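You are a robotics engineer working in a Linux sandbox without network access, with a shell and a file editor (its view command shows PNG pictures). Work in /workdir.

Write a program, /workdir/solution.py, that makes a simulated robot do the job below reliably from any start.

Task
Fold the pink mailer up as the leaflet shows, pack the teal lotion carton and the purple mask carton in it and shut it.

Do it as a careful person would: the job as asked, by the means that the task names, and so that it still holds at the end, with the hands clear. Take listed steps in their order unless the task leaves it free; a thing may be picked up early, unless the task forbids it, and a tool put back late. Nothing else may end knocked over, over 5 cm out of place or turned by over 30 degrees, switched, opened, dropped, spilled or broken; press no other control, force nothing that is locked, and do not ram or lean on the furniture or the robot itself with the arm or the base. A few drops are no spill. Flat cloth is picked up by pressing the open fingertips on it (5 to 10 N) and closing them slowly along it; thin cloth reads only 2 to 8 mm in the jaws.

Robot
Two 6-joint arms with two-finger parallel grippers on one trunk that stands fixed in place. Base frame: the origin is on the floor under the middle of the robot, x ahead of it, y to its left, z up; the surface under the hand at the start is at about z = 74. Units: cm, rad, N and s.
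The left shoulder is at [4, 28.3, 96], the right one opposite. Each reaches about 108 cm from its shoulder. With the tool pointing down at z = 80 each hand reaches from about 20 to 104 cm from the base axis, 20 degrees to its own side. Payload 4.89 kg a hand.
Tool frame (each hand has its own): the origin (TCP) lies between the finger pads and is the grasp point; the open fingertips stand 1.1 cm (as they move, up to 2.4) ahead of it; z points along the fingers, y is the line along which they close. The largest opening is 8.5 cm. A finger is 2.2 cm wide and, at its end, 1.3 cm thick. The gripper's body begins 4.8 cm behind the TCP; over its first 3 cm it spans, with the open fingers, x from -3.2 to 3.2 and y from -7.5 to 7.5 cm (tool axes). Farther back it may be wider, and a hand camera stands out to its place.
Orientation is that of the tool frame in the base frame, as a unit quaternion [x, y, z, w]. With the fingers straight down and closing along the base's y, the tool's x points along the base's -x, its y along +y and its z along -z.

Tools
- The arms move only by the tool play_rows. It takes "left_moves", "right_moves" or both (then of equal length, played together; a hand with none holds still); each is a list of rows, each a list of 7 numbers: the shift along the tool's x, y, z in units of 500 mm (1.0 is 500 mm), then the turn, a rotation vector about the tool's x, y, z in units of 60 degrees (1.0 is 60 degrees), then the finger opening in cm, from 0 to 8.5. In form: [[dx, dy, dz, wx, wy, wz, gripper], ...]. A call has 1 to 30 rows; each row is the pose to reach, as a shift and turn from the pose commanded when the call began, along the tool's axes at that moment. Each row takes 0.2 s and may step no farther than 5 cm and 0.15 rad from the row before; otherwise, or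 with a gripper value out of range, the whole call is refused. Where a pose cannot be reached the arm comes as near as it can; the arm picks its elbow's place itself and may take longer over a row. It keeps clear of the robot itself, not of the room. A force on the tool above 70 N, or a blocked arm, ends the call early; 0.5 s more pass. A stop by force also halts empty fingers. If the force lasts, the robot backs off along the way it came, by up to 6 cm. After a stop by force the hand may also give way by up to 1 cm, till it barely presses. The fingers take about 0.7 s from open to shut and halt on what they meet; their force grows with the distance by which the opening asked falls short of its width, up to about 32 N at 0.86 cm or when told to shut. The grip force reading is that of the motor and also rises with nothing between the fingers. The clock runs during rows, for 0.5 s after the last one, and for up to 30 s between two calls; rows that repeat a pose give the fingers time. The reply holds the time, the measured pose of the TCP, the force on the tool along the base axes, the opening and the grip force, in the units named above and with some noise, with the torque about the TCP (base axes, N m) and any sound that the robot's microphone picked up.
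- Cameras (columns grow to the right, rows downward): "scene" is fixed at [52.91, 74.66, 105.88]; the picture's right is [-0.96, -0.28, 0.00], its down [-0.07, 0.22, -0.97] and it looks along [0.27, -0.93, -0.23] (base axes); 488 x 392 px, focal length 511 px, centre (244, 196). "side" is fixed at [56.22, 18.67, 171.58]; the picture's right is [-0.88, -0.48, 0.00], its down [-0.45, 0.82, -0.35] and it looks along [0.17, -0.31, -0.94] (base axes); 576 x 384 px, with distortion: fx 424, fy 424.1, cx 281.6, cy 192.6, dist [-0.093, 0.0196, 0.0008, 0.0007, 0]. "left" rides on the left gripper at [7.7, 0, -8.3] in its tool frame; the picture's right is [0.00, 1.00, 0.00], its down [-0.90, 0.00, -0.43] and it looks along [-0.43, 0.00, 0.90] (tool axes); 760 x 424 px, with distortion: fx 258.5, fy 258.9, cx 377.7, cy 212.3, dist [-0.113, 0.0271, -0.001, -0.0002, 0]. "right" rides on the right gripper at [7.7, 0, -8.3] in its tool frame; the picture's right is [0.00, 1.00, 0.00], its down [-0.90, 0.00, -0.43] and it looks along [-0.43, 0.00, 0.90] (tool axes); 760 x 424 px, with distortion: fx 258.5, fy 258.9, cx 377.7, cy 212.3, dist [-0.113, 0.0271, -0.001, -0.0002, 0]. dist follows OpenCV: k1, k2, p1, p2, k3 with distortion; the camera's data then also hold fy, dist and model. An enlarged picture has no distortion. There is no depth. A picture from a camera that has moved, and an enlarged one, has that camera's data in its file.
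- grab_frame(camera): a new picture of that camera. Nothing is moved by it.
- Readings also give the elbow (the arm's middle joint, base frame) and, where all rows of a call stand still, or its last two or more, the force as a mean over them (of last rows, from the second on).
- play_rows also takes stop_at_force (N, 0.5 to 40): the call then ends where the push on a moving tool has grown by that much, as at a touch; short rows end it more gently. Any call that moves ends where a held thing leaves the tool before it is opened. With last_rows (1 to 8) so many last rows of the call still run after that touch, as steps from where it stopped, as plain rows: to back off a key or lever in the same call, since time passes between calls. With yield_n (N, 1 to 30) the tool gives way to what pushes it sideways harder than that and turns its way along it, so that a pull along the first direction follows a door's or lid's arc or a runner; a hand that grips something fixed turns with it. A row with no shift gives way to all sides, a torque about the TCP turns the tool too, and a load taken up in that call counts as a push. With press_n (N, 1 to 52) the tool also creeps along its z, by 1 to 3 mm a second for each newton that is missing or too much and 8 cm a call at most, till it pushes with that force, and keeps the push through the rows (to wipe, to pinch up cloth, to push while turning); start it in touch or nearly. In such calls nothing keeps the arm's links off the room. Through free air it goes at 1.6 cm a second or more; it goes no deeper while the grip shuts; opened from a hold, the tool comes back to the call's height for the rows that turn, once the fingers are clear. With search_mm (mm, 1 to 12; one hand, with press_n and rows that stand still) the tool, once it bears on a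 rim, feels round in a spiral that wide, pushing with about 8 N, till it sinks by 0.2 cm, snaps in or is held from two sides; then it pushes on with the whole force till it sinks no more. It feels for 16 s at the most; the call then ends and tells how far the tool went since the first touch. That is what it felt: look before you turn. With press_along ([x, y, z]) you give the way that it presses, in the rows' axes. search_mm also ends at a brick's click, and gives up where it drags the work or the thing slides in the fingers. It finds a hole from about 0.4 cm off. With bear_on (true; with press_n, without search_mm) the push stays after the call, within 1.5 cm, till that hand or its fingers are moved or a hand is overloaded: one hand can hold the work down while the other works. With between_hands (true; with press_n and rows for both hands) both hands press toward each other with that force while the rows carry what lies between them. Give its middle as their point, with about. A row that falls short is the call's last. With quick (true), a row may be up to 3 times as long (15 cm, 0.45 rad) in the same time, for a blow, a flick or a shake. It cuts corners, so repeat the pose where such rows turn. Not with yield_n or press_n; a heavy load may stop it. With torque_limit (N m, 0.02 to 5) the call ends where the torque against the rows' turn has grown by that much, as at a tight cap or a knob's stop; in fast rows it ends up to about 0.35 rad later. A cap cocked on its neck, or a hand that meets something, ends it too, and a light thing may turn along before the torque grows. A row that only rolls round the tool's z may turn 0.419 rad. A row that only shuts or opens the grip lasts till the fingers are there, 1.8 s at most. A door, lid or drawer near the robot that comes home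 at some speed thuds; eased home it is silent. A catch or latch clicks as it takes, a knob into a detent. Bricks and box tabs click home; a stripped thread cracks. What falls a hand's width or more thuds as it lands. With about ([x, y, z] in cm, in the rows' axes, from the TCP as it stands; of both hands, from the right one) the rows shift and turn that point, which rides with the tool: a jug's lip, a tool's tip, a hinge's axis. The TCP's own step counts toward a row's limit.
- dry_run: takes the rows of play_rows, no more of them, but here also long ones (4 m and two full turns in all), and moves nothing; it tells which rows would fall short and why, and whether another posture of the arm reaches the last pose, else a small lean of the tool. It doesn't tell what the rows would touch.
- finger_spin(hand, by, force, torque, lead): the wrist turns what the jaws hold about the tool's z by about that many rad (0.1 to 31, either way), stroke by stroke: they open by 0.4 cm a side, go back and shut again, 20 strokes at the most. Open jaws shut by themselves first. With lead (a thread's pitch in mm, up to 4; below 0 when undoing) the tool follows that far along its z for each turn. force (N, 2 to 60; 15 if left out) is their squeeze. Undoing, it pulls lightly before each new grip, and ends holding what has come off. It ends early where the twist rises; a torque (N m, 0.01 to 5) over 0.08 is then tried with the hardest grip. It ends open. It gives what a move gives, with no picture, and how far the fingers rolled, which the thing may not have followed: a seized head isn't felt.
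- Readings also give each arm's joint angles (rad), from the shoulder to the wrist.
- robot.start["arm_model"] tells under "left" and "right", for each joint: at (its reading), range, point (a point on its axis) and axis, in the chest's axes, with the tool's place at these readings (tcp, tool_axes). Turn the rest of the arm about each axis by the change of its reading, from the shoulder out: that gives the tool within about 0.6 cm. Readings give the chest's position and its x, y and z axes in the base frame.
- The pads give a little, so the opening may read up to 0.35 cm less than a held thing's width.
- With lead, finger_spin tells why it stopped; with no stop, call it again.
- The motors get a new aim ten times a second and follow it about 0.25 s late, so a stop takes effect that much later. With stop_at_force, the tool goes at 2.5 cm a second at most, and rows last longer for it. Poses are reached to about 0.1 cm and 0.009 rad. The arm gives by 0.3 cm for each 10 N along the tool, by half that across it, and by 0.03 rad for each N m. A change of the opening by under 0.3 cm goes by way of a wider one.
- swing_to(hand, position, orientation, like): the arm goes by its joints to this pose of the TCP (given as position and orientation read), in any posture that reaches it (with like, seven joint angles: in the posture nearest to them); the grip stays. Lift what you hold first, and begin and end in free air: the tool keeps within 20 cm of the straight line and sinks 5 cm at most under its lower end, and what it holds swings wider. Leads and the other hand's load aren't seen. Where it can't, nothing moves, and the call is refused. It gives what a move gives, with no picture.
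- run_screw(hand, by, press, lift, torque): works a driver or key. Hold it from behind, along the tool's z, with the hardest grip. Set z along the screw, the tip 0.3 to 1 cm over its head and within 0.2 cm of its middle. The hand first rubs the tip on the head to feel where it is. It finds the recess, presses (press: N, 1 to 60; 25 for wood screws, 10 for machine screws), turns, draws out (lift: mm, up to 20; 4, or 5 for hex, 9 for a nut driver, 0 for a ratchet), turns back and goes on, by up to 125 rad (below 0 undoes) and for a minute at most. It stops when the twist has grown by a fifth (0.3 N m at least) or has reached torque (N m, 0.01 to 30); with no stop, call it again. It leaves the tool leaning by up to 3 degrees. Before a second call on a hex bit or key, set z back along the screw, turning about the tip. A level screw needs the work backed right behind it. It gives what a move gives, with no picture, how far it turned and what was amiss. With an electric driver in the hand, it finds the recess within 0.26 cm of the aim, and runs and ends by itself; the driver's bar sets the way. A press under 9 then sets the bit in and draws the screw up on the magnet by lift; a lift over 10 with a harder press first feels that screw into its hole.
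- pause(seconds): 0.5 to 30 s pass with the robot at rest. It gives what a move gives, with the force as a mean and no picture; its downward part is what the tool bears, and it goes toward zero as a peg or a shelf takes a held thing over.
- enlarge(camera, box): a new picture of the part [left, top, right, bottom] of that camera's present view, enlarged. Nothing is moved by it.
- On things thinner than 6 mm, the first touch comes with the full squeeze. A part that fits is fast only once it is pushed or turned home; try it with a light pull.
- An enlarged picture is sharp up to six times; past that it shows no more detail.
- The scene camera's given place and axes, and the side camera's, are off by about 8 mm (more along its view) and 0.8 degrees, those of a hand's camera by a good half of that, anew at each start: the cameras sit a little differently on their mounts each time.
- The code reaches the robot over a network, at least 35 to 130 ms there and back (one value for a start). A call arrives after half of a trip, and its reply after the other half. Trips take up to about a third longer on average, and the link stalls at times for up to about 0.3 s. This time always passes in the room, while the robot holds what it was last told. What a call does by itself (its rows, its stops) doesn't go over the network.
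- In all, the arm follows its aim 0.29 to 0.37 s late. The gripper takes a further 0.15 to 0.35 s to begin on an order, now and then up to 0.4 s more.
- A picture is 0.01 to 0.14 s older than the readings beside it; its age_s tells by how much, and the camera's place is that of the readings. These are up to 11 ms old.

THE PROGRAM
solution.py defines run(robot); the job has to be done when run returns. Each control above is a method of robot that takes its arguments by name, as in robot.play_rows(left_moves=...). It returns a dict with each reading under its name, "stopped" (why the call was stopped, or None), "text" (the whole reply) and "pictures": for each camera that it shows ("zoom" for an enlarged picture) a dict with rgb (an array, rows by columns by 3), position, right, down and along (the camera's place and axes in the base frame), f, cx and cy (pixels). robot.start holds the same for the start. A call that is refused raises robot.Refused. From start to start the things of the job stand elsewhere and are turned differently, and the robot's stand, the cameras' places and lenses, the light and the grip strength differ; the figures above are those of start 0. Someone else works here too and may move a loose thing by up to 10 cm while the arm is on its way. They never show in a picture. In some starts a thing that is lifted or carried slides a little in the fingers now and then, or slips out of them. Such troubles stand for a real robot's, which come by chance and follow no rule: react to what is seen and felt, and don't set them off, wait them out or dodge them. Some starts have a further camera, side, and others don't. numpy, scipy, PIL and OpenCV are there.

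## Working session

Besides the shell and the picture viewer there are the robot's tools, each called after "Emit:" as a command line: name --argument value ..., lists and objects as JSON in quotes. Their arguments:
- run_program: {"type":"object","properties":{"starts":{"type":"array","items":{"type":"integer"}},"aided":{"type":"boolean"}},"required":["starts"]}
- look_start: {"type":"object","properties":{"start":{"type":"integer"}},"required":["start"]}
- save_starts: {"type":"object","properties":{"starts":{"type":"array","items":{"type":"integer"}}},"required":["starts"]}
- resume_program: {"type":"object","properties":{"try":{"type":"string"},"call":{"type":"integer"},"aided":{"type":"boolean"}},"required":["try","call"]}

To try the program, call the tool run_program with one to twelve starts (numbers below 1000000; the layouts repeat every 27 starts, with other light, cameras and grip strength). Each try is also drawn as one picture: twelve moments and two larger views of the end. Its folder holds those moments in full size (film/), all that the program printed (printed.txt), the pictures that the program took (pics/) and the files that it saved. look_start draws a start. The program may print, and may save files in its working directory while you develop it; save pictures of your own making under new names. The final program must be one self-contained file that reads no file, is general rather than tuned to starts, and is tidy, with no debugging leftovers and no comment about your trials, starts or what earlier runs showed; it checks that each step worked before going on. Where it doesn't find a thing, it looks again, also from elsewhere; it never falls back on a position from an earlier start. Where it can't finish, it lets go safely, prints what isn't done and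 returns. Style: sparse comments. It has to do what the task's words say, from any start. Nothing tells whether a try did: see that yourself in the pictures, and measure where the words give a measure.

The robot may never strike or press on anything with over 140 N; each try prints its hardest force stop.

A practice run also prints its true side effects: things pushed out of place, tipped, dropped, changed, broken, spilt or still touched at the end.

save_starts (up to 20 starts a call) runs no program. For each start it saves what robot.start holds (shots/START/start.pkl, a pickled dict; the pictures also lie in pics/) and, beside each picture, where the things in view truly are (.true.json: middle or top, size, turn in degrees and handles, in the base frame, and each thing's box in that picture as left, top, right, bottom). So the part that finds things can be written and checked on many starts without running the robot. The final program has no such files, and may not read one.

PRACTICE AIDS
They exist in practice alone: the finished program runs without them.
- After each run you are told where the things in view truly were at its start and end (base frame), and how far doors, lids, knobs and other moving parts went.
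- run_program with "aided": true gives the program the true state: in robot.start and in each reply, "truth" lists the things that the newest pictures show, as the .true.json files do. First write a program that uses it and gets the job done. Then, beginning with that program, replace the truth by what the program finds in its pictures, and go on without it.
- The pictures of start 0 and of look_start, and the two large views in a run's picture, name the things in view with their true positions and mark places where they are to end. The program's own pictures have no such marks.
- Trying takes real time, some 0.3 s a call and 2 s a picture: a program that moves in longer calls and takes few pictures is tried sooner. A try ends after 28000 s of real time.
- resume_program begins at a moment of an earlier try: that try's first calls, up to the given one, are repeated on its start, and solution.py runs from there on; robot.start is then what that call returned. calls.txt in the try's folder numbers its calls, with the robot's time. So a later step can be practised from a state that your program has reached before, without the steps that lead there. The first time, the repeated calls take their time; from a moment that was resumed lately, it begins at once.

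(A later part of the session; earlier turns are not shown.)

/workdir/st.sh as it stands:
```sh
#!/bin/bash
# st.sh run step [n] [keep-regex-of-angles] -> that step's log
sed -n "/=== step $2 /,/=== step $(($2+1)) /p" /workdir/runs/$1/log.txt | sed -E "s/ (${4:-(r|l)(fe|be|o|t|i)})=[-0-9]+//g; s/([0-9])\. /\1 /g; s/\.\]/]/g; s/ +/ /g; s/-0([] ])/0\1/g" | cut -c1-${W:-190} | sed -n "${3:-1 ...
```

Emit:
run_program --starts '[1,2,3,8,12,15,11,16]' --aided true

```text
start 1: the program ran to its end; ended at 809 s after 356 calls; force stops 0; side effects: none; picture: runs/047_start1/film.png
truly, at the start (base frame, cm): pink mailer middle [78.8, 0.6, 74.1], turned 119.0 degrees; teal lotion carton middle [71.6, 27.0, 74.9], turned 145.0 degrees; pink mailer inside top [78.4, 0.4, 74.3], turned 119.0 degrees; purple mask carton middle [78.7, -25.8, 74.9], turned 180.0 degrees; pink mailer left lid wing middle [69.4, -15.9, 74.1], turned to 0.0 degrees (shut 90.0, open 0.0); teal colour bowl middle [70.3, -53.0, 76.6], turned 20.0 degrees; pink mailer left back ear middle [76.9, -12.7, 74.1], turned to 0.0 degrees (shut 90.0, open 0.0); pink mailer left inner wall middle [87.8, -15.6, 74.1], turned to -0.0 degrees (shut 90.0, open 0.0); pink mailer right inner wall middle [69.8, 16.9, 74.1], turned to -0.0 degrees (shut 90.0, open 0.0); pink mailer left wall top middle [86.2, -12.8, 74.1], turned to -0.0 degrees (shut 90.0, open 0.0); pink mailer tuck flap middle [57.8, -10.9, 74.1], turned to -0.0 degrees (shut 90.0, open 0.0); pink colour bowl middle [87.3, -54.0, 76.6], turned -20.0 degrees; pink mailer lid middle [64.6, -7.2, 74.1], turned to -0.0 degrees (shut 90.0, open 0.0); pink mailer left outer wall middle [84.5, -9.8, 74.1], turned to -0.0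 degrees (shut 90.0, open 0.0); pink mailer right wall top middle [71.4, 14.0, 74.1], turned to -0.0 degrees (shut 90.0, open 0.0); pink mailer back wall middle [71.6, -3.3, 74.1], turned to -0.0 degrees (shut 90.0, open 0.0)
truly, at the end (base frame, cm): pink mailer middle [67.7, 0.4, 74.1], turned -92.0 degrees; teal lotion carton middle [68.1, 0.4, 75.2], turned 178.0 degrees; pink mailer inside top [68.1, 0.4, 74.3], turned -92.0 degrees; purple mask carton middle [67.4, 0.1, 77.0], turned -92.0 degrees; pink mailer left wall top middle [68.0, 8.9, 80.3], turned to 89.1 degrees (shut 90.0, open 0.0); pink mailer right wall top middle [67.4, -8.1, 80.2], turned to 91.3 degrees (shut 90.0, open 0.0); pink mailer left front ear middle [65.2, 9.0, 77.0], turned to 89.5 degrees (shut 90.0, open 0.0); pink mailer left outer wall middle [68.0, 9.2, 77.2], turned to 89.5 degrees (shut 90.0, open 0.0); pink mailer right front ear middle [64.6, -8.0, 77.0], turned to 89.4 degrees (shut 90.0, open 0.0); pink mailer left inner wall middle [68.0, 8.5, 77.3], turned to 90.2 degrees (shut 90.0, open 0.0); pink mailer right outer wall middle [67.4, -8.5, 77.2], turned to 89.5 degrees (shut 90.0, open 0.0); pink mailer left lid wing middle [68.2, 7.8, 77.8], turned to 97.4 degrees (shut 90.0, open 0.0); pink mailer right inner wall middle [67.4, -7.8, 77.3], turned to 88.0 degrees (shut 90.0, open 0.0); pink mailer right lid wing middle [67.7, -7.0, 77.8], turned to 98.3 degrees (shut 90.0, open 0.0); pink mailer left back ear middle [70.9, 8.8, 77.1], turned to 89.4 degrees (shut 90.0, open 0.0); pink mailer right back ear middle [70.3, -8.2, 77.1], turned to 89.4 degrees (shut 90.0, open 0.0)
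truly, parts that move: pink mailer left lid wing turns from 90 (shut) to 0 (open) degrees: 0 at the start, 0 to 166.3 on the way, 97.4 at the end; pink mailer left back ear turns from 90 (shut) to 0 (open) degrees: 0 at the start, -23.9 to 151 on the way, 89.4 at the end; pink mailer left inner wall turns from 90 (shut) to 0 (open) degrees: -0 at the start, -0 to 107.8 on the way, 90.2 at the end; pink mailer right inner wall turns from 90 (shut) to 0 (open) degrees: -0 at the start, -0 to 109 on the way, 88 at the end; pink mailer left wall top turns from 90 (shut) to 0 (open) degrees: -0 at the start, -0.2 to 89.9 on the way, 89.1 at the end; pink mailer tuck flap turns from 90 (shut) to 0 (open) degrees: -0 at the start, -1 to 109.6 on the way, 86.6 at the end; pink mailer lid turns from 90 (shut) to 0 (open) degrees: -0 at the start, -4 to 92.8 on the way, 92.8 at the end; pink mailer left outer wall turns from 90 (shut) to 0 (open) degrees: -0 at the start, -0.1 to 90.4 on the way, 89.5 at the end
fold the front wall up: the right hand met something unexpected
The mailer is folded, packed and shut.

start 2: the program ran to its end; ended at 775 s after 325 calls; force stops 0; side effects: none; picture: runs/047_start2/film.png
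truly, at the start (base frame, cm): pink mailer middle [88.3, -7.7, 74.1], turned 72.0 degrees; teal lotion carton middle [95.0, 20.2, 74.9], turned 107.0 degrees; pink mailer inside top [87.9, -7.6, 74.3], turned 72.0 degrees; purple mask carton middle [71.5, -33.9, 74.9], turned 90.0 degrees; pink mailer right lid wing middle [75.9, 6.8, 74.1], turned to 0.0 degrees (shut 90.0, open 0.0); clamp bar middle [83.0, 44.8, 75.4], turned 0.0 degrees; pink mailer right back ear middle [83.9, 5.0, 74.1], turned to 0.0 degrees (shut 90.0, open 0.0); pink mailer tuck flap middle [65.5, -0.4, 74.1], turned to -0.0 degrees (shut 90.0, open 0.0); pink mailer left lid wing middle [69.8, -12.2, 74.1], turned to 0.0 degrees (shut 90.0, open 0.0); clamp bar middle [83.0, 49.0, 75.4], turned 0.0 degrees; pink mailer lid middle [72.8, -2.7, 74.1], turned to -0.0 degrees (shut 90.0, open 0.0); pink mailer right inner wall middle [94.0, 10.0, 74.1], turned to -0.0 degrees (shut 90.0, open 0.0); bar rest middle [83.0, 49.0, 74.5], turned 0.0 degrees; pink mailer left back ear middle [77.3, -15.4, 74.1], turned to 0.0 degrees (shut 90.0, open 0.0); pink mailer right wall top middle [93.0, 6.9, 74.1], turned to -0.0 degrees (shut 90.0, open 0.0); pink mailer left inner wall middle [82.6, -25.4, 74.1], turned to -0.0 degrees (shut 90.0, open 0.0)
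truly, at the end (base frame, cm): pink mailer middle [73.7, -0.4, 74.1], turned -87.0 degrees; teal lotion carton middle [74.1, -0.2, 75.2], turned -177.0 degrees; pink mailer inside top [74.1, -0.4, 74.3], turned -87.0 degrees; purple mask carton middle [73.7, -0.8, 77.0], turned 94.0 degrees; pink mailer right wall top middle [74.1, -9.0, 80.2], turned to 94.4 degrees (shut 90.0, open 0.0); pink mailer left wall top middle [73.3, 8.1, 80.2], turned to 94.3 degrees (shut 90.0, open 0.0); pink mailer right front ear middle [71.2, -9.1, 77.1], turned to 89.5 degrees (shut 90.0, open 0.0); pink mailer left front ear middle [70.4, 7.9, 77.1], turned to 89.5 degrees (shut 90.0, open 0.0); pink mailer right outer wall middle [74.1, -9.3, 77.2], turned to 89.6 degrees (shut 90.0, open 0.0); pink mailer left outer wall middle [73.3, 8.4, 77.2], turned to 89.6 degrees (shut 90.0, open 0.0); pink mailer right inner wall middle [74.1, -8.6, 77.2], turned to 85.0 degrees (shut 90.0, open 0.0); pink mailer right lid wing middle [74.2, -7.8, 77.8], turned to 99.1 degrees (shut 90.0, open 0.0); pink mailer left inner wall middle [73.3, 7.7, 77.2], turned to 85.1 degrees (shut 90.0, open 0.0); pink mailer left lid wing middle [73.5, 6.9, 77.8], turned to 98.4 degrees (shut 90.0, open 0.0); pink mailer left back ear middle [76.1, 8.2, 77.0], turned to 89.5 degrees (shut 90.0, open 0.0); pink mailer right back ear middle [76.9, -8.8, 77.0], turned to 89.5 degrees (shut 90.0, open 0.0)
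truly, parts that move: pink mailer right lid wing turns from 90 (shut) to 0 (open) degrees: 0 at the start, 0 to 170 on the way, 99.1 at the end; pink mailer right back ear turns from 90 (shut) to 0 (open) degrees: 0 at the start, -24.5 to 155.7 on the way, 89.5 at the end; pink mailer tuck flap turns from 90 (shut) to 0 (open) degrees: -0 at the start, -0.8 to 115.8 on the way, 87.4 at the end; pink mailer left lid wing turns from 90 (shut) to 0 (open) degrees: 0 at the start, 0 to 169.2 on the way, 98.4 at the end; pink mailer lid turns from 90 (shut) to 0 (open) degrees: -0 at the start, -4.7 to 92.1 on the way, 92.1 at the end; pink mailer right inner wall turns from 90 (shut) to 0 (open) degrees: -0 at the start, -0 to 110.2 on the way, 85 at the end; pink mailer left back ear turns from 90 (shut) to 0 (open) degrees: 0 at the start, -24.5 to 150.7 on the way, 89.5 at the end; pink mailer right wall top turns from 90 (shut) to 0 (open) degrees: -0 at the start, -0.2 to 96.3 on the way, 94.4 at the end
move the purple mask carton aside: the purple mask carton is not in the fingers
fold the front wall up: the left hand met something unexpected
The mailer is folded, packed and shut.

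start 3: the program ran to its end; ended at 775 s after 340 calls; force stops 0; side effects: none; picture: runs/047_start3/film.png
truly, at the start (base frame, cm): pink mailer middle [86.9, 15.5, 74.1], turned 74.0 degrees; teal lotion carton middle [72.1, 38.1, 74.9], turned -160.0 degrees; pink mailer inside top [86.5, 15.6, 74.3], turned 74.0 degrees; purple mask carton middle [99.7, -15.4, 74.9], turned 142.0 degrees; pink mailer right lid wing middle [74.0, 29.6, 74.1], turned to 0.0 degrees (shut 90.0, open 0.0); pink mailer tuck flap middle [63.9, 22.2, 74.1], turned to -0.0 degrees (shut 90.0, open 0.0); pink mailer left inner wall middle [81.7, -2.3, 74.1], turned to -0.0 degrees (shut 90.0, open 0.0); pink mailer lid middle [71.3, 20.0, 74.1], turned to -0.0 degrees (shut 90.0, open 0.0); pink mailer left wall top middle [82.6, 0.8, 74.1], turned to -0.0 degrees (shut 90.0, open 0.0); teal colour bowl middle [75.3, -43.0, 76.6], turned 20.0 degrees; pink mailer right back ear middle [82.1, 28.1, 74.1], turned to 0.0 degrees (shut 90.0, open 0.0); pink mailer left back ear middle [76.2, 7.4, 74.1], turned to 0.0 degrees (shut 90.0, open 0.0); pink mailer left outer wall middle [83.6, 4.1, 74.1], turned to -0.0 degrees (shut 90.0, open 0.0); pink mailer left lid wing middle [68.5, 10.5, 74.1], turned to 0.0 degrees (shut 90.0, open 0.0); pink mailer back wall middle [79.0, 17.8, 74.1], turned to -0.0 degrees (shut 90.0, open 0.0); clamp bar middle [83.0, 54.8, 75.4], turned 0.0 degrees
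truly, at the end (base frame, cm): pink mailer middle [73.7, 2.3, 74.1], turned -94.0 degrees; teal lotion carton middle [74.1, 2.1, 75.2], turned 176.0 degrees; pink mailer inside top [74.1, 2.2, 74.3], turned -94.0 degrees; purple mask carton middle [73.5, 1.9, 77.0], turned -94.0 degrees; pink mailer left wall top middle [74.2, 10.8, 80.2], turned to 93.6 degrees (shut 90.0, open 0.0); pink mailer right wall top middle [73.1, -6.2, 80.2], turned to 94.1 degrees (shut 90.0, open 0.0); pink mailer left front ear middle [71.3, 10.9, 77.1], turned to 89.4 degrees (shut 90.0, open 0.0); pink mailer right front ear middle [70.2, -6.0, 77.1], turned to 89.5 degrees (shut 90.0, open 0.0); pink mailer left outer wall middle [74.2, 11.1, 77.2], turned to 89.6 degrees (shut 90.0, open 0.0); pink mailer right outer wall middle [73.1, -6.6, 77.2], turned to 89.6 degrees (shut 90.0, open 0.0); pink mailer left inner wall middle [74.2, 10.4, 77.2], turned to 85.7 degrees (shut 90.0, open 0.0); pink mailer left lid wing middle [74.3, 9.6, 77.8], turned to 97.8 degrees (shut 90.0, open 0.0); pink mailer right inner wall middle [73.2, -5.9, 77.2], turned to 85.2 degrees (shut 90.0, open 0.0); pink mailer right lid wing middle [73.4, -5.1, 77.8], turned to 99.3 degrees (shut 90.0, open 0.0); pink mailer right back ear middle [76.0, -6.4, 77.0], turned to 89.5 degrees (shut 90.0, open 0.0); pink mailer left back ear middle [77.0, 10.6, 77.0], turned to 89.5 degrees (shut 90.0, open 0.0)
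truly, parts that move: pink mailer right lid wing turns from 90 (shut) to 0 (open) degrees: 0 at the start, 0 to 170.8 on the way, 99.3 at the end; pink mailer tuck flap turns from 90 (shut) to 0 (open) degrees: -0 at the start, -0.2 to 112.6 on the way, 87.5 at the end; pink mailer left inner wall turns from 90 (shut) to 0 (open) degrees: -0 at the start, -0 to 100.1 on the way, 85.7 at the end; pink mailer lid turns from 90 (shut) to 0 (open) degrees: -0 at the start, -5.5 to 92 on the way, 92 at the end; pink mailer left wall top turns from 90 (shut) to 0 (open) degrees: -0 at the start, -0.2 to 98.3 on the way, 93.6 at the end; pink mailer right back ear turns from 90 (shut) to 0 (open) degrees: 0 at the start, -27.8 to 150.9 on the way, 89.5 at the end; pink mailer left back ear turns from 90 (shut) to 0 (open) degrees: 0 at the start, -27.8 to 149.3 on the way, 89.5 at the end; pink mailer left outer wall turns from 90 (shut) to 0 (open) degrees: -0 at the start, -0.2 to 90.5 on the way, 89.6 at the end
The mailer is folded, packed and shut.

start 8: the program crashed; ended at 961 s after 421 calls; force stops 0; side effects: care box right front ear is still touched; care box right back ear is still touched; picture: runs/047_start8/film.png
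truly, at the start (base frame, cm): pink mailer middle [70.5, -0.9, 74.1], turned -53.0 degrees; teal lotion carton middle [70.9, 20.4, 74.9], turned -97.0 degrees; pink mailer inside top [70.8, -0.7, 74.3], turned -53.0 degrees; purple mask carton middle [75.8, -33.1, 74.9], turned -32.0 degrees; pink mailer left inner wall middle [59.2, 13.9, 74.1], turned to -0.0 degrees (shut 90.0, open 0.0); pink mailer left back ear middle [70.3, 12.5, 74.1], turned to 0.0 degrees (shut 90.0, open 0.0); pink mailer left wall top middle [61.2, 11.3, 74.1], turned to -0.0 degrees (shut 90.0, open 0.0); pink mailer left outer wall middle [63.2, 8.6, 74.1], turned to -0.0 degrees (shut 90.0, open 0.0); pink mailer left lid wing middle [77.4, 16.8, 74.1], turned to 0.0 degrees (shut 90.0, open 0.0); pink mailer left front ear middle [57.5, 2.8, 74.1], turned to -0.0 degrees (shut 90.0, open 0.0); pink mailer back wall middle [77.0, 4.1, 74.1], turned to -0.0 degrees (shut 90.0, open 0.0); pink mailer lid middle [83.4, 8.9, 74.1], turned to -0.0 degrees (shut 90.0, open 0.0); teal colour bowl middle [65.3, -48.0, 76.6], turned 20.0 degrees; pink mailer right front ear middle [70.6, -14.3, 74.1], turned to -0.0 degrees (shut 90.0, open 0.0); pink mailer tuck flap middle [89.5, 13.6, 74.1], turned to -0.0 degrees (shut 90.0, open 0.0); pink mailer front wall middle [64.0, -5.8, 74.1], turned to 0.0 degrees (shut 90.0, open 0.0)
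truly, at the end (base frame, cm): pink mailer middle [58.9, 1.8, 74.1], turned -88.0 degrees; teal lotion carton middle [59.0, 2.2, 75.2], turned -178.0 degrees; pink mailer inside top [59.3, 1.8, 74.3], turned -88.0 degrees; purple mask carton middle [58.8, 1.4, 77.0], turned 92.0 degrees; pink mailer right lid wing middle [60.1, -5.6, 83.9], turned to 98.4 degrees (shut 90.0, open 0.0); pink mailer right inner wall middle [59.3, -12.6, 79.2], turned to 10.2 degrees (shut 90.0, open 0.0); pink mailer right front ear middle [56.0, -6.2, 77.2], turned to 106.2 degrees (shut 90.0, open 0.0); pink mailer right back ear middle [62.0, -6.9, 77.0], turned to 82.9 degrees (shut 90.0, open 0.0); pink mailer right outer wall middle [59.3, -10.0, 74.9], turned to 14.0 degrees (shut 90.0, open 0.0); pink mailer right wall top middle [59.3, -13.0, 76.0], turned to 74.4 degrees (shut 90.0, open 0.0); pink mailer front wall middle [53.6, 1.6, 77.2], turned to 87.3 degrees (shut 90.0, open 0.0); pink mailer lid middle [61.9, 1.9, 84.8], turned to 22.6 degrees (shut 90.0, open 0.0); pink mailer back wall middle [64.0, 1.9, 77.2], turned to 91.3 degrees (shut 90.0, open 0.0); pink mailer tuck flap middle [57.3, 1.7, 90.1], turned to 49.9 degrees (shut 90.0, open 0.0); pink mailer left lid wing middle [59.6, 9.2, 83.9], turned to 97.1 degrees (shut 90.0, open 0.0); pink mailer left inner wall middle [58.6, 9.9, 77.2], turned to 86.1 degrees (shut 90.0, open 0.0)
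truly, parts that move: pink mailer left inner wall turns from 90 (shut) to 0 (open) degrees: -0 at the start, -0 to 109.5 on the way, 86.1 at the end; pink mailer left back ear turns from 90 (shut) to 0 (open) degrees: 0 at the start, -27.8 to 153.3 on the way, 89.5 at the end; pink mailer left wall top turns from 90 (shut) to 0 (open) degrees: -0 at the start, -0.2 to 98.5 on the way, 93.2 at the end; pink mailer left outer wall turns from 90 (shut) to 0 (open) degrees: -0 at the start, -0.1 to 90.4 on the way, 89.6 at the end; pink mailer left lid wing turns from 90 (shut) to 0 (open) degrees: 0 at the start, 0 to 168.3 on the way, 97.1 at the end; pink mailer left front ear turns from 90 (shut) to 0 (open) degrees: -0 at the start, -27.8 to 160 on the way, 89.4 at the end; pink mailer back wall turns from 90 (shut) to 0 (open) degrees: -0 at the start, -0 to 148.2 on the way, 91.3 at the end; pink mailer lid turns from 90 (shut) to 0 (open) degrees: -0 at the start, -9.6 to 45.9 on the way, 22.6 at the end
lock the right side wall: the inner wall has not rolled in
call limit

start 12: the program ran to its end; ended at 754 s after 329 calls; force stops 0; side effects: none; picture: runs/047_start12/film.png
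truly, at the start (base frame, cm): pink mailer middle [87.4, -3.6, 74.1], turned 123.0 degrees; teal lotion carton middle [89.0, 19.2, 74.9], turned -26.0 degrees; pink mailer inside top [87.1, -3.8, 74.3], turned 123.0 degrees; purple mask carton middle [87.5, -32.3, 74.9], turned -113.0 degrees; pink mailer tuck flap middle [67.4, -16.6, 74.1], turned to -0.0 degrees (shut 90.0, open 0.0); pink mailer right inner wall middle [77.3, 12.0, 74.1], turned to -0.0 degrees (shut 90.0, open 0.0); clamp bar middle [88.0, 39.8, 75.4], turned 0.0 degrees; clamp bar middle [88.0, 44.0, 75.4], turned 0.0 degrees; pink mailer right wall top middle [79.1, 9.2, 74.1], turned to -0.0 degrees (shut 90.0, open 0.0); pink mailer lid middle [73.8, -12.4, 74.1], turned to -0.0 degrees (shut 90.0, open 0.0); bar rest middle [88.0, 44.0, 74.5], turned 0.0 degrees; pink mailer left lid wing middle [79.2, -20.8, 74.1], turned to 0.0 degrees (shut 90.0, open 0.0); clamp bar middle [88.0, 48.2, 75.4], turned 0.0 degrees; pink mailer right outer wall middle [81.0, 6.4, 74.1], turned to -0.0 degrees (shut 90.0, open 0.0); pink mailer right lid wing middle [68.4, -4.1, 74.1], turned to 0.0 degrees (shut 90.0, open 0.0); pink mailer right front ear middle [88.3, 9.8, 74.1], turned to -0.0 degrees (shut 90.0, open 0.0)
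truly, at the end (base frame, cm): pink mailer middle [77.1, -2.3, 74.1], turned -88.0 degrees; teal lotion carton middle [77.5, -2.2, 75.2], turned 1.0 degrees; pink mailer inside top [77.5, -2.3, 74.3], turned -88.0 degrees; purple mask carton middle [76.8, -2.5, 77.0], turned -89.0 degrees; pink mailer right wall top middle [77.3, -10.8, 80.2], turned to 94.2 degrees (shut 90.0, open 0.0); pink mailer left wall top middle [76.9, 6.2, 80.2], turned to 93.8 degrees (shut 90.0, open 0.0); pink mailer right front ear middle [74.4, -10.9, 77.1], turned to 89.5 degrees (shut 90.0, open 0.0); pink mailer left front ear middle [73.9, 6.1, 77.1], turned to 89.5 degrees (shut 90.0, open 0.0); pink mailer right outer wall middle [77.3, -11.2, 77.2], turned to 89.6 degrees (shut 90.0, open 0.0); pink mailer left outer wall middle [76.8, 6.5, 77.2], turned to 89.6 degrees (shut 90.0, open 0.0); pink mailer right inner wall middle [77.3, -10.5, 77.2], turned to 85.1 degrees (shut 90.0, open 0.0); pink mailer right lid wing middle [77.4, -9.8, 77.8], turned to 97.0 degrees (shut 90.0, open 0.0); pink mailer left inner wall middle [76.9, 5.8, 77.2], turned to 85.5 degrees (shut 90.0, open 0.0); pink mailer left lid wing middle [77.0, 5.0, 77.8], turned to 98.9 degrees (shut 90.0, open 0.0); pink mailer right back ear middle [80.2, -10.8, 77.0], turned to 89.5 degrees (shut 90.0, open 0.0); pink mailer left back ear middle [79.7, 6.3, 77.0], turned to 89.5 degrees (shut 90.0, open 0.0)
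truly, parts that move: pink mailer tuck flap turns from 90 (shut) to 0 (open) degrees: -0 at the start, -0.3 to 111.6 on the way, 88 at the end; pink mailer right inner wall turns from 90 (shut) to 0 (open) degrees: -0 at the start, -0 to 110.2 on the way, 85.1 at the end; pink mailer right wall top turns from 90 (shut) to 0 (open) degrees: -0 at the start, -0.2 to 98.1 on the way, 94.2 at the end; pink mailer lid turns from 90 (shut) to 0 (open) degrees: -0 at the start, -5.1 to 91.6 on the way, 91.6 at the end; pink mailer left lid wing turns from 90 (shut) to 0 (open) degrees: 0 at the start, 0 to 169.9 on the way, 98.9 at the end; pink mailer right outer wall turns from 90 (shut) to 0 (open) degrees: -0 at the start, -0.1 to 90.5 on the way, 89.6 at the end; pink mailer right lid wing turns from 90 (shut) to 0 (open) degrees: 0 at the start, 0 to 168.4 on the way, 97 at the end; pink mailer right front ear turns from 90 (shut) to 0 (open) degrees: -0 at the start, -23.8 to 160.7 on the way, 89.5 at the end
The mailer is folded, packed and shut.

start 15: the program ran to its end; ended at 722 s after 302 calls; force stops 0; side effects: none; picture: runs/047_start15/film.png
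truly, at the start (base frame, cm): pink mailer middle [70.1, 3.2, 74.1], turned 117.0 degrees; teal lotion carton middle [84.7, 41.5, 74.9], turned 161.0 degrees; pink mailer inside top [69.7, 3.0, 74.3], turned 117.0 degrees; purple mask carton middle [74.6, -27.3, 74.9], turned 51.0 degrees; pink mailer left lid wing middle [60.0, -13.0, 74.1], turned to 0.0 degrees (shut 90.0, open 0.0); pink mailer right inner wall middle [61.7, 19.8, 74.1], turned to -0.0 degrees (shut 90.0, open 0.0); pink mailer tuck flap middle [48.7, -7.6, 74.1], turned to -0.0 degrees (shut 90.0, open 0.0); pink mailer right wall top middle [63.2, 16.8, 74.1], turned to -0.0 degrees (shut 90.0, open 0.0); pink mailer lid middle [55.5, -4.1, 74.1], turned to -0.0 degrees (shut 90.0, open 0.0); pink mailer left back ear middle [67.7, -10.1, 74.1], turned to 0.0 degrees (shut 90.0, open 0.0); clamp bar middle [73.0, 54.8, 75.4], turned 0.0 degrees; pink mailer right outer wall middle [64.7, 13.8, 74.1], turned to -0.0 degrees (shut 90.0, open 0.0); pink mailer right front ear middle [72.4, 16.4, 74.1], turned to -0.0 degrees (shut 90.0, open 0.0); pink mailer back wall middle [62.7, -0.5, 74.1], turned to -0.0 degrees (shut 90.0, open 0.0); clamp bar middle [73.0, 59.0, 75.4], turned 0.0 degrees; pink mailer right lid wing middle [51.1, 4.7, 74.1], turned to 0.0 degrees (shut 90.0, open 0.0)
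truly, at the end (base frame, cm): pink mailer middle [63.2, 2.6, 74.1], turned -93.0 degrees; teal lotion carton middle [63.6, 2.9, 75.2], turned 177.0 degrees; pink mailer inside top [63.6, 2.6, 74.3], turned -93.0 degrees; purple mask carton middle [63.0, 2.5, 77.0], turned 85.0 degrees; pink mailer left wall top middle [63.7, 11.1, 80.2], turned to 93.8 degrees (shut 90.0, open 0.0); pink mailer right wall top middle [62.7, -5.9, 80.2], turned to 94.0 degrees (shut 90.0, open 0.0); pink mailer left front ear middle [60.8, 11.3, 77.1], turned to 89.4 degrees (shut 90.0, open 0.0); pink mailer right front ear middle [59.8, -5.7, 77.1], turned to 89.4 degrees (shut 90.0, open 0.0); pink mailer left outer wall middle [63.8, 11.5, 77.2], turned to 89.6 degrees (shut 90.0, open 0.0); pink mailer right outer wall middle [62.7, -6.2, 77.2], turned to 89.6 degrees (shut 90.0, open 0.0); pink mailer left inner wall middle [63.7, 10.8, 77.2], turned to 85.5 degrees (shut 90.0, open 0.0); pink mailer left lid wing middle [63.8, 10.0, 77.8], turned to 97.1 degrees (shut 90.0, open 0.0); pink mailer right inner wall middle [62.8, -5.5, 77.2], turned to 85.3 degrees (shut 90.0, open 0.0); pink mailer right lid wing middle [62.9, -4.8, 77.8], turned to 97.7 degrees (shut 90.0, open 0.0); pink mailer left back ear middle [66.6, 11.0, 77.0], turned to 89.5 degrees (shut 90.0, open 0.0); pink mailer right back ear middle [65.6, -6.0, 77.0], turned to 89.5 degrees (shut 90.0, open 0.0)
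truly, parts that move: pink mailer left lid wing turns from 90 (shut) to 0 (open) degrees: 0 at the start, 0 to 168.1 on the way, 97.1 at the end; pink mailer right inner wall turns from 90 (shut) to 0 (open) degrees: -0 at the start, -0 to 109.8 on the way, 85.3 at the end; pink mailer tuck flap turns from 90 (shut) to 0 (open) degrees: -0 at the start, -1.8 to 114.7 on the way, 88.1 at the end; pink mailer right wall top turns from 90 (shut) to 0 (open) degrees: -0 at the start, -0.2 to 98.4 on the way, 94 at the end; pink mailer lid turns from 90 (shut) to 0 (open) degrees: -0 at the start, -4.7 to 91.5 on the way, 91.4 at the end; pink mailer left back ear turns from 90 (shut) to 0 (open) degrees: 0 at the start, -26.7 to 150.2 on the way, 89.5 at the end; pink mailer right outer wall turns from 90 (shut) to 0 (open) degrees: -0 at the start, -0.2 to 90.5 on the way, 89.6 at the end; pink mailer right front ear turns from 90 (shut) to 0 (open) degrees: -0 at the start, -27.8 to 158.1 on the way, 89.4 at the end
The mailer is folded, packed and shut.

start 11: the program ran to its end; ended at 767 s after 329 calls; force stops 0; side effects: none; picture: runs/047_start11/film.png
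truly, at the start (base frame, cm): pink mailer middle [71.7, 9.3, 74.1], turned 155.0 degrees; teal lotion carton middle [83.5, 25.0, 74.9], turned 135.0 degrees; pink mailer inside top [71.6, 8.9, 74.3], turned 155.0 degrees; purple mask carton middle [80.7, -28.1, 74.9], turned -23.0 degrees; clamp bar middle [73.0, 44.8, 75.4], turned 0.0 degrees; pink mailer right front ear middle [65.4, 21.1, 74.1], turned to -0.0 degrees (shut 90.0, open 0.0); clamp bar middle [73.0, 49.0, 75.4], turned 0.0 degrees; bar rest middle [73.0, 49.0, 74.5], turned 0.0 degrees; pink mailer right inner wall middle [54.9, 17.0, 74.1], turned to -0.0 degrees (shut 90.0, open 0.0); pink mailer right wall top middle [57.9, 15.7, 74.1], turned to -0.0 degrees (shut 90.0, open 0.0); clamp bar middle [73.0, 53.2, 75.4], turned 0.0 degrees; pink mailer right outer wall middle [60.9, 14.2, 74.1], turned to -0.0 degrees (shut 90.0, open 0.0); pink mailer front wall middle [75.2, 16.7, 74.1], turned to 0.0 degrees (shut 90.0, open 0.0); pink mailer tuck flap middle [61.7, -12.4, 74.1], turned to -0.0 degrees (shut 90.0, open 0.0); pink mailer right lid wing middle [55.9, -1.3, 74.1], turned to 0.0 degrees (shut 90.0, open 0.0); pink mailer lid middle [64.9, -5.5, 74.1], turned to -0.0 degrees (shut 90.0, open 0.0)
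truly, at the end (base frame, cm): pink mailer middle [63.1, 0.3, 74.1], turned -93.0 degrees; teal lotion carton middle [63.5, 0.5, 75.2], turned 176.0 degrees; pink mailer inside top [63.5, 0.3, 74.3], turned -93.0 degrees; purple mask carton middle [62.8, 0.1, 77.0], turned 85.0 degrees; pink mailer right wall top middle [62.6, -8.2, 80.2], turned to 94.1 degrees (shut 90.0, open 0.0); pink mailer left wall top middle [63.6, 8.8, 80.2], turned to 94.2 degrees (shut 90.0, open 0.0); pink mailer left front ear middle [60.7, 9.0, 77.1], turned to 89.4 degrees (shut 90.0, open 0.0); pink mailer right front ear middle [59.7, -8.0, 77.1], turned to 89.6 degrees (shut 90.0, open 0.0); pink mailer right outer wall middle [62.6, -8.6, 77.2], turned to 89.6 degrees (shut 90.0, open 0.0); pink mailer left outer wall middle [63.6, 9.1, 77.2], turned to 89.6 degrees (shut 90.0, open 0.0); pink mailer left inner wall middle [63.6, 8.4, 77.2], turned to 85.1 degrees (shut 90.0, open 0.0); pink mailer right inner wall middle [62.6, -7.8, 77.2], turned to 85.2 degrees (shut 90.0, open 0.0); pink mailer left lid wing middle [63.7, 7.6, 77.8], turned to 99.4 degrees (shut 90.0, open 0.0); pink mailer right lid wing middle [62.8, -7.1, 77.8], turned to 98.6 degrees (shut 90.0, open 0.0); pink mailer right back ear middle [65.4, -8.4, 77.0], turned to 89.5 degrees (shut 90.0, open 0.0); pink mailer left back ear middle [66.4, 8.6, 77.0], turned to 89.5 degrees (shut 90.0, open 0.0)
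truly, parts that move: pink mailer right front ear turns from 90 (shut) to 0 (open) degrees: -0 at the start, -27.6 to 158.3 on the way, 89.6 at the end; pink mailer right inner wall turns from 90 (shut) to 0 (open) degrees: -0 at the start, -0 to 110.4 on the way, 85.2 at the end; pink mailer right wall top turns from 90 (shut) to 0 (open) degrees: -0 at the start, -0.1 to 98.6 on the way, 94.1 at the end; pink mailer right outer wall turns from 90 (shut) to 0 (open) degrees: -0 at the start, -0.2 to 90.5 on the way, 89.6 at the end; pink mailer front wall turns from 90 (shut) to 0 (open) degrees: 0 at the start, 0 to 148 on the way, 89.4 at the end; pink mailer tuck flap turns from 90 (shut) to 0 (open) degrees: -0 at the start, -0.4 to 111 on the way, 87.9 at the end; pink mailer right lid wing turns from 90 (shut) to 0 (open) degrees: 0 at the start, 0 to 170.2 on the way, 98.6 at the end; pink mailer lid turns from 90 (shut) to 0 (open) degrees: -0 at the start, -5.7 to 91.6 on the way, 91.6 at the end
The mailer is folded, packed and shut.

start 16: the program ran to its end; ended at 836 s after 378 calls; force stops 0; side effects: none; picture: runs/047_start16/film.png
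truly, at the start (base frame, cm): pink mailer middle [77.1, -5.7, 74.1], turned -127.0 degrees; teal lotion carton middle [65.9, 29.8, 74.9], turned -137.0 degrees; pink mailer inside top [77.4, -5.9, 74.3], turned -127.0 degrees; purple mask carton middle [77.8, -36.2, 74.9], turned 44.0 degrees; pink mailer right inner wall middle [66.0, -20.6, 74.1], turned to -0.0 degrees (shut 90.0, open 0.0); pink mailer right wall top middle [67.9, -18.0, 74.1], turned to -0.0 degrees (shut 90.0, open 0.0); teal colour bowl middle [70.3, -53.0, 76.6], turned 20.0 degrees; pink mailer right outer wall middle [70.0, -15.2, 74.1], turned to -0.0 degrees (shut 90.0, open 0.0); pink mailer right back ear middle [77.1, -19.1, 74.1], turned to 0.0 degrees (shut 90.0, open 0.0); pink mailer right front ear middle [64.2, -9.5, 74.1], turned to -0.0 degrees (shut 90.0, open 0.0); clamp bar middle [78.0, 44.8, 75.4], turned 0.0 degrees; pink mailer right lid wing middle [84.2, -23.3, 74.1], turned to 0.0 degrees (shut 90.0, open 0.0); pink mailer left front ear middle [77.0, 7.8, 74.1], turned to -0.0 degrees (shut 90.0, open 0.0); clamp bar middle [78.0, 49.0, 75.4], turned 0.0 degrees; bar rest middle [78.0, 49.0, 74.5], turned 0.0 degrees; pink mailer front wall middle [70.5, -0.8, 74.1], turned to 0.0 degrees (shut 90.0, open 0.0)
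truly, at the end (base frame, cm): pink mailer middle [68.6, 0.7, 74.1], turned -94.0 degrees; teal lotion carton middle [69.1, 0.8, 75.2], turned 176.0 degrees; pink mailer inside top [69.0, 0.7, 74.3], turned -94.0 degrees; purple mask carton middle [68.3, 0.5, 77.0], turned 87.0 degrees; pink mailer left wall top middle [69.2, 9.2, 80.2], turned to 93.8 degrees (shut 90.0, open 0.0); pink mailer right wall top middle [68.1, -7.8, 80.2], turned to 94.1 degrees (shut 90.0, open 0.0); pink mailer left front ear middle [66.3, 9.4, 77.1], turned to 89.4 degrees (shut 90.0, open 0.0); pink mailer right front ear middle [65.2, -7.6, 77.1], turned to 89.4 degrees (shut 90.0, open 0.0); pink mailer left outer wall middle [69.2, 9.5, 77.2], turned to 89.6 degrees (shut 90.0, open 0.0); pink mailer right outer wall middle [68.1, -8.1, 77.2], turned to 89.6 degrees (shut 90.0, open 0.0); pink mailer left inner wall middle [69.1, 8.8, 77.2], turned to 85.5 degrees (shut 90.0, open 0.0); pink mailer left lid wing middle [69.3, 8.1, 77.8], turned to 97.3 degrees (shut 90.0, open 0.0); pink mailer right inner wall middle [68.1, -7.4, 77.2], turned to 85.2 degrees (shut 90.0, open 0.0); pink mailer right lid wing middle [68.3, -6.7, 77.8], turned to 97.3 degrees (shut 90.0, open 0.0); pink mailer left back ear middle [72.0, 9.0, 77.0], turned to 89.5 degrees (shut 90.0, open 0.0); pink mailer right back ear middle [70.9, -8.0, 77.0], turned to 89.5 degrees (shut 90.0, open 0.0)
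truly, parts that move: pink mailer right inner wall turns from 90 (shut) to 0 (open) degrees: -0 at the start, -0 to 109.8 on the way, 85.2 at the end; pink mailer right wall top turns from 90 (shut) to 0 (open) degrees: -0 at the start, -0.2 to 97.9 on the way, 94.1 at the end; pink mailer right outer wall turns from 90 (shut) to 0 (open) degrees: -0 at the start, -0.4 to 90.5 on the way, 89.6 at the end; pink mailer right back ear turns from 90 (shut) to 0 (open) degrees: 0 at the start, -23.8 to 153.4 on the way, 89.5 at the end; pink mailer right front ear turns from 90 (shut) to 0 (open) degrees: -0 at the start, -20.1 to 157.8 on the way, 89.4 at the end; pink mailer right lid wing turns from 90 (shut) to 0 (open) degrees: 0 at the start, 0 to 168.5 on the way, 97.3 at the end; pink mailer left front ear turns from 90 (shut) to 0 (open) degrees: -0 at the start, -20.1 to 158.4 on the way, 89.4 at the end; pink mailer front wall turns from 90 (shut) to 0 (open) degrees: 0 at the start, 0 to 145.3 on the way, 89.8 at the end
fold the front wall up: the right hand met something unexpected
The mailer is folded, packed and shut.
```

```bash
cd /workdir; ./st.sh 047_start8 6 1,50 '(l(fe|be|o|t|i))'
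```

```text
=== step 6 lock the right side wall after call 209
#210 t475 hold_front:1037 l[56.7 6.7 82.9] lF[ 0 0 0]g4.52 rF[-1 0 0]g0.00 | [61.9, 0.0, 74.2] -94 t0 F=86 B=86 L=1 rfe=76 rbe=89 lw=1 
#211 t478 hold_front:1038 l[56.9 4.3 78.6] lF[0 1 -1]g4.52 rF[ 1 -1 0]g0.00 | [61.9, 0.0, 74.2] -94 t0 F=86 B=86 L=1 rfe=76 rbe=89 lw=1 
#212 t480 pinch:1027 l[56.9 4.3 78.6] lF[ 0 0 0]g0.32 rF[ 0 0 0]g0.00 | [62.0, 0.0, 74.2] -94 t0 F=86 B=86 L=1 rfe=76 rbe=89 lw=1 
#213 t482 hold_front:1040 l[56.9 4.3 78.6] lF[-3 0 13]g0.31 rF[ 0 0 0]g0.00 | [62.0, 0.0, 74.2] -94 t0 F=87 B=86 L=1 rfe=76 rbe=89 lw=1 
 SEE True n1 q[0.93] 0.2s [62.22 0.23] -93.9 F=86 B=87 T=-1 rfe=85 rbe=90 lw=2 
 TRUE [62.0, 0.0, 74.2] -94 t0 F=87 B=86 L=1 rfe=76 rbe=89 rt=1 ri=1 lw=1
#215 t485 nudge_ears:1156 r[ 58.9 -12.3 78 ] lF[-3 0 14]g0.31 rF[-1 1 1]g0.00 | [62.0, 0.0, 74.2] -94 t0 F=87 rfe=76 rbe=89 rt=1 ri=1 
#216 t487 nudge_ears:1157 r[59 -9.2 78 ] lF[-3 0 15]g0.31 rF[ 0 0 0]g0.00 | [62.0, 0.0, 74.2] -94 t0 F=87 rfe=136 rbe=89 rt=1 ri=1 
#217 t489 nudge_ears:1158 r[ 58.9 -10.7 78.1] lF[-3 0 13]g0.31 rF[ 0 -1 0]g0.00 | [62.0, 0.0, 74.2] -94 t0 F=87 rfe=108 rbe=89 rt=1 ri=1 
#218 t490 nudge_ears:1156 r[ 62.4 -12.6 78.1] lF[-3 1 16]g0.31 rF[0 1 0]g0.00 | [62.0, 0.0, 74.2] -94 t0 F=87 rfe=94 rbe=89 rt=1 ri=1 
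#219 t492 nudge_ears:1157 r[62.6 -9.4 78 ] lF[-2 0 14]g0.31 rF[ 0 0 0]g0.00 | [62.1, 0.0, 74.2] -94 t0 F=87 rfe=94 rbe=110 rt=1 ri=1 
#220 t494 nudge_ears:1158 r[ 62.5 -11 78 ] lF[-1 0 14]g0.31 rF[ 0 0 0]g0.00 | [62.1, 0.0, 74.2] -94 t0 F=87 rfe=94 rbe=89 rt=1 ri=1 
#221 t495 nudge_ears:1159 r[ 60.2 -16.4 82.1] lF[-2 1 14]g0.31 rF[0 0 1]g0.00 | [62.1, 0.0, 74.2] -94 t0 F=87 rfe=94 rbe=89 rt=1 ri=1 
#222 t498 roll_side:1187 r[ 59.6 -26.3 77.5] lF[-2 0 13]g0.31 rF[ 1 -1 0]g0.00 | [62.1, 0.0, 74.2] -94 t0 F=87 B=86 L=1 rfe=94 rt=1 ri=1 lw=1 
#223 t499 roll_side:1188 l[57 5.1 79.1] lF[-2 0 4]g0.31 rF[0 0 0]g0.00 | [62.2, 0.3, 75.3] -93 t8 F=87 B=86 L=1 rfe=94 rt=1 ri=1 lw=1 
#224 t501 roll_side:1189 r[ 59.9 -20.9 77.5] lF[ 1 -2 4]g0.31 rF[0 0 0]g0.00 | [62.2, 0.4, 75.3] -93 t8 F=87 B=86 L=1 rfe=94 ro=4 rt=2 ri=1 
#225 t502 roll_side:1190 l[57 4.4 78.5] lF[ 0 6 10]g0.31 rF[0 0 0]g0.00 | [62.2, 0.2, 74.2] -93 t0 F=87 B=86 rfe=94 rbe=89 ro=14 rt=8 ri=8 
#226 t505 roll_side:1191 l[57 4.4 78.5] lF[0 5 15]g0.31 rF[ 0 -1 -1]g0.00 | [62.2, 0.2, 74.2] -93 t0 F=87 B=86 rfe=94 rbe=89 ro=14 rt=8 ri=8 
#227 t508 roll_side:1192 r[ 60.4 -12.5 84.1] lF[ 0 4 16]g0.31 rF[ 0 -1 0]g5.51 | [62.2, 0.2, 74.2] -93 t0 F=87 rfe=94 rbe=89 ro=89 rt=6 ri=5 
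#228 t512 roll_side:1194 r[60.8 -8.8 84 ] lF[0 4 16]g0.31 rF[ 0 -2 1]g5.53 | [62.2, 0.2, 74.2] -93 t0 F=87 rfe=94 rbe=90 ro=90 rt=38 ri=13 
#229 t515 roll_side:1194 r[60.9 -7.1 81 ] lF[0 3 16]g0.31 rF[ 0 -1 1]g5.13 | [62.2, 0.2, 74.2] -93 t0 F=87 rfe=94 rbe=90 ro=90 rt=87 ri=9 
#230 t518 roll_side:1194 r[60.8 -7.3 79.2] lF[ 0 3 15]g0.31 rF[ 1 -3 5]g3.99 | [62.2, 0.2, 74.2] -93 t0 F=87 rfe=93 rbe=90 ro=90 rt=99 ri=35 STOP stopped in row 8 (right hand): the held thin
#231 t519 roll_side:1194 r[60.7 -7.3 79 ] lF[ 0 3 17]g0.31 rF[0 0 1]g3.90 | [62.2, 0.2, 74.1] -93 t0 F=87 rfe=92 rbe=90 ro=90 rt=98 ri=38 
#232 t521 roll_side:1194 r[60.7 -7.6 78.8] lF[0 3 16]g0.31 rF[ 0 -2 2]g2.66 | [62.2, 0.1, 74.2] -93 t0 F=87 rfe=91 rbe=90 ro=90 rt=98 ri=56 
#233 t522 roll_side:1194 r[60.6 -7.8 78.8] lF[-1 2 16]g0.31 rF[ 2 4 -1]g2.20 | [62.2, 0.1, 74.1] -93 t0 F=87 rfe=89 rbe=89 ro=89 rt=98 ri=64 
#234 t524 roll_side:1194 r[60.6 -8.1 78.9] lF[-1 -1 16]g0.33 rF[0 3 0]g1.77 | [62.2, 0.0, 74.1] -94 t0 F=87 rfe=89 rbe=89 ro=89 rt=80 ri=88 
#235 t525 roll_side:1195 r[60.6 -8.1 78.9] lF[-1 -1 16]g0.33 rF[-2 1 0]g1.69 | [62.2, 0.0, 74.1] -94 t0 F=87 rfe=89 rbe=89 ro=89 rt=79 ri=90 
PRINT lock the right side wall: the inner wall has not rolled in
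#236 t527 retreat:717 r[60.7 -8.1 79 ] lF[0 -1 16]g0.28 rF[0 1 0]g2.74 | [62.2, 0.0, 74.2] -93 t0 F=87 rfe=89 rbe=89 ro=89 rt=80 ri=82 
#237 t530 retreat:719 r[ 59.6 -8.1 100.2] lF[-1 0 16]g0.28 rF[0 0 0]g2.67 | [62.2, 0.0, 74.2] -93 t0 F=87 B=86 L=1 rfe=89 ri=47 lw=1 
#238 t532 retreat:717 l[56.9 4.3 77.8] lF[0 0 5]g2.50 rF[ 0 0 0]g2.67 | [62.1, 0.0, 74.1] -93 t0 F=87 B=86 rfe=89 ri=47 lw=1 
#239 t535 retreat:719 l[57 7.6 99.3] lF[0 0 1]g2.50 rF[ 1 0 0]g2.67 | [62.1, 0.0, 74.1] -93 t0 F=87 rfe=89 rt=57 ri=47 lw=1 
#240 t539 stand_by:702 l[52.4 25.9 97.7] r[ 52.8 -26 98.3] lF[0 0 0]g0.01 rF[0 0 0]g0.00 | [62.1, 0.0, 74.1] -93 t0 rfe=89 rbe=89 ro=52 rt=57 ri=47 lw=1 
 SEE True n2 q[0.82, 0.74, 0.8, 0.89, 0.89] 2.0s [62.28 -0.01] -93.4 F=86 B=87 T=-2 rfe=85 rbe=90 ro=70 rt=50 ri=50 lw=2 rw=1 
 TRUE [62.1, 0.0, 74.1] -93 t0 F=87 B=86 L=1 rfe=89 rbe=89 ro=52 rt=57 ri=47 lw=1
#243 t546 hold_front:1037 l[56.9 6.6 82.9] lF[-1 0 -1]g4.48 rF[0 0 0]g0.00 | [62.1, 0.0, 74.1] -93 t0 F=87 B=86 rfe=89 ri=47 lw=1 
#244 t548 hold_front:1038 l[57.1 4 78.6] lF[ 0 -1 -1]g4.48 rF[0 0 0]g0.00 | [62.1, 0.0, 74.1] -93 t0 F=87 B=86 rfe=89 rbe=89 ri=47 lw=1 
#245 t550 pinch:1027 l[57.1 4 78.6] lF[0 0 0]g0.27 rF[ 0 0 0]g0.00 | [62.3, 0.0, 74.2] -94 t0 F=87 B=86 rfe=89 rbe=89 ri=47 lw=1 
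#246 t552 hold_front:1040 l[57.1 4 78.6] lF[-3 1 13]g0.30 rF[ 0 0 0]g0.00 | [62.3, 0.0, 74.1] -94 t0 F=87 B=86 rfe=89 rbe=89 ri=47 lw=1 
 SEE True n1 q[0.72] 0.2s [62.50 0.23] -93.5 F=86 B=87 T=-2 rfe=85 rbe=90 ro=70 rt=50 ri=50 lw=1 rw=1 
 TRUE [62.3, 0.0, 74.2] -94 t0 F=87 B=86 rfe=89 rbe=89 ro=52 rt=57 ri=47 lw=1
#248 t556 nudge_ears:1156 r[ 58.9 -12.3 78 ] lF[0 5 13]g0.30 rF[ 1 0 1]g0.00 | [62.4, 0.7, 74.2] -93 t0 F=87 B=86 rfe=94 rbe=92 ro=1 rt=139 ri=23 
#249 t558 nudge_ears:1157 r[59.1 -9.2 78.1] lF[0 4 13]g0.30 rF[ 0 -2 1]g0.00 | [62.4, 0.7, 74.2] -93 t0 F=87 rfe=130 rbe=98 rt=139 ri=33 
#250 t560 nudge_ears:1158 r[ 59 -10.9 78.2] lF[ 1 4 14]g0.30 rF[0 0 2]g0.00 | [62.4, 0.7, 74.2] -93 t0 F=87 rfe=94 rbe=93 rt=134 ri=33 
#251 t561 nudge_ears:1156 r[ 62.5 -12.6 78.2] lF[0 4 13]g0.30 rF[ 0 -1 2]g0.00 | [62.4, 0.7, 74.1] -93 t0 F=87 rfe=94 rbe=90 rt=129 ri=30 
#252 t563 nudge_ears:1157 r[62.7 -9.6 78.3] lF[ 0 3 13]g0.30 rF[0 -1 1]g0.00 | [62.4, 0.7, 74.1] -93 t0 F=87 rfe=95 rbe=94 rt=137 ri=32 
#253 t565 nudge_ears:1158 r[ 62.5 -11.2 78.2] lF[ 1 4 12]g0.30 rF[0 0 1]g0.00 | [62.4, 0.6, 74.1] -93 t0 F=87 rfe=94 rbe=93 rt=133 ri=33 
#254 t566 nudge_ears:1159 r[ 60.1 -16.6 82.1] lF[-1 4 13]g0.30 rF[-1 0 0]g0.00 | [62.4, 0.6, 74.2] -93 t0 F=87 rfe=94 rbe=89 ro=12 rt=76 ri=8 
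#255 t569 roll_side:1187 r[ 59.7 -26.3 77.4] lF[ 1 2 12]g0.30 rF[0 0 0]g0.00 | [62.4, 0.6, 74.2] -93 t0 F=87 B=86 rfe=94 rbe=89 rt=76 ri=8 
```

```bash
cd /workdir && for s in 1 2 16; do echo == $s; ./st.sh 047_start$s 2 1,60 '(r|l)(o|t|i)' | grep -B7 -A1 "PRINT" ; done
```

```text
== 1
 TRUE [65.5, -0.1, 74.1] -90 t0 T=1 rbe=-10 lbe=-10
#106 t201 fold_wall:1068 l[67.6 15.1 77.5] lF[ 1 0 -1]g0.00 rF[0 -1 0]g0.00 | [65.5, -0.1, 74.1] -90 t0 B=86 T=1 rbe=-10 lbe=-10 
#107 t203 fold_wall:1069 l[67.6 15.2 76.5] lF[-4 0 16]g0.00 rF[0 0 0]g0.00 | [65.5, -0.1, 74.2] -90 t0 B=86 T=1 rbe=-10 lbe=-10 
 SEE True n1 q[0.95] 0.1s [65.55 0.01] -89.8 B=87 rbe=-9 lbe=-11 
 TRUE [65.5, -0.1, 74.2] -90 t0 B=86 T=1 rbe=-10 lbe=-10
#109 t207 fold_wall:1080 r[50.6 6.4 71.4] lF[-5 1 22]g0.00 rF[ 0 -1 -1]g0.00 | [65.5, -0.1, 74.2] -90 t0 B=86 T=1 lbe=-10 
#110 t210 fold_wall:1081 r[53.8 6.4 71.6] lF[-3 -1 21]g0.00 rF[ 0 1 0]g0.00 | [65.7, -0.1, 74.2] -89 t0 B=86 T=1 lbe=-10 STOP stopped in row 4 (right hand): the force on the tool changed by 
PRINT fold the front wall up: the right hand met something unexpected
#111 t213 retreat:719 l[67.5 20.5 95.6] lF[ 1 1 0]g0.00 rF[0 0 0]g0.00 | [65.8, 0.5, 74.1] -89 t0 B=85 T=1 lbe=-10 
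== 2
 TRUE [70.8, 0.3, 74.1] -90 t0 T=1 rbe=-10 lbe=-10
#75 t164 fold_wall:1068 r[ 73.3 -15.1 77.5] lF[ 0 0 -1]g0.00 rF[-1 0 0]g0.00 | [70.8, 0.3, 74.1] -90 t0 B=86 rbe=-10 lbe=-10 
#76 t166 fold_wall:1069 r[ 73.3 -15.1 76.5] lF[ 0 0 0]g0.00 rF[-5 0 15]g0.00 | [70.9, 0.3, 74.2] -90 t0 B=86 rbe=-10 lbe=-10 
 SEE True n1 q[0.93] 0.2s [70.93 0.25] -90.0 B=87 rbe=-11 lbe=-10 
 TRUE [70.9, 0.3, 74.2] -90 t0 B=86 rbe=-10 lbe=-10
#78 t170 fold_wall:1080 l[55.8 -5.9 71.5] lF[0 -1 0]g0.00 rF[-6 2 22]g0.00 | [70.9, 0.3, 74.2] -90 t0 B=86 rbe=-10 
#79 t172 fold_wall:1081 l[59.1 -6 71.6] lF[-1 1 0]g0.00 rF[-4 -1 22]g0.00 | [71.0, 0.3, 74.2] -90 t0 B=86 rbe=-10 STOP stopped in row 4 (left hand): the force on the tool changed by as much 
PRINT fold the front wall up: the left hand met something unexpected
#80 t176 retreat:719 r[ 73.5 -20.7 95.5] lF[ 1 0 0]g0.00 rF[ 0 -1 0]g0.00 | [71.2, -0.5, 74.1] -91 t0 B=85 rbe=-10 
== 16
 TRUE [65.8, -0.2, 74.1] -90 t0 T=1 rbe=-10 lbe=-10
#130 t238 fold_wall:1068 l[68 15.3 77.4] lF[0 0 0]g0.00 rF[ 0 0 0]g0.01 | [65.8, -0.2, 74.1] -90 t0 B=86 rbe=-10 lbe=-10 
#131 t240 fold_wall:1069 l[68.1 15.3 76.5] lF[-4 0 16]g0.00 rF[0 0 0]g0.01 | [65.8, -0.2, 74.2] -90 t0 B=86 rbe=-10 lbe=-10 
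 SEE True n1 q[0.95] 0.1s [65.84 -0.11] -89.9 B=87 rbe=-9 lbe=-11 
 TRUE [65.8, -0.2, 74.2] -90 t0 B=86 rbe=-10 lbe=-10
#133 t245 fold_wall:1080 r[51 6.2 71.3] lF[-5 0 22]g0.00 rF[0 0 1]g0.01 | [65.8, -0.2, 74.2] -90 t0 B=86 lbe=-10 
#134 t248 fold_wall:1081 r[54.1 6 71.4] lF[-3 0 22]g0.00 rF[-1 -1 -1]g0.01 | [65.9, -0.2, 74.2] -90 t0 B=86 lbe=-10 STOP stopped in row 4 (right hand): the force on the tool changed by as mu
PRINT fold the front wall up: the right hand met something unexpected
#135 t251 retreat:719 l[68 20.9 95.6] lF[ 1 0 -1]g0.00 rF[ 0 0 0]g0.01 | [66.0, 0.2, 74.2] -89 t0 B=85 lbe=-10 
```

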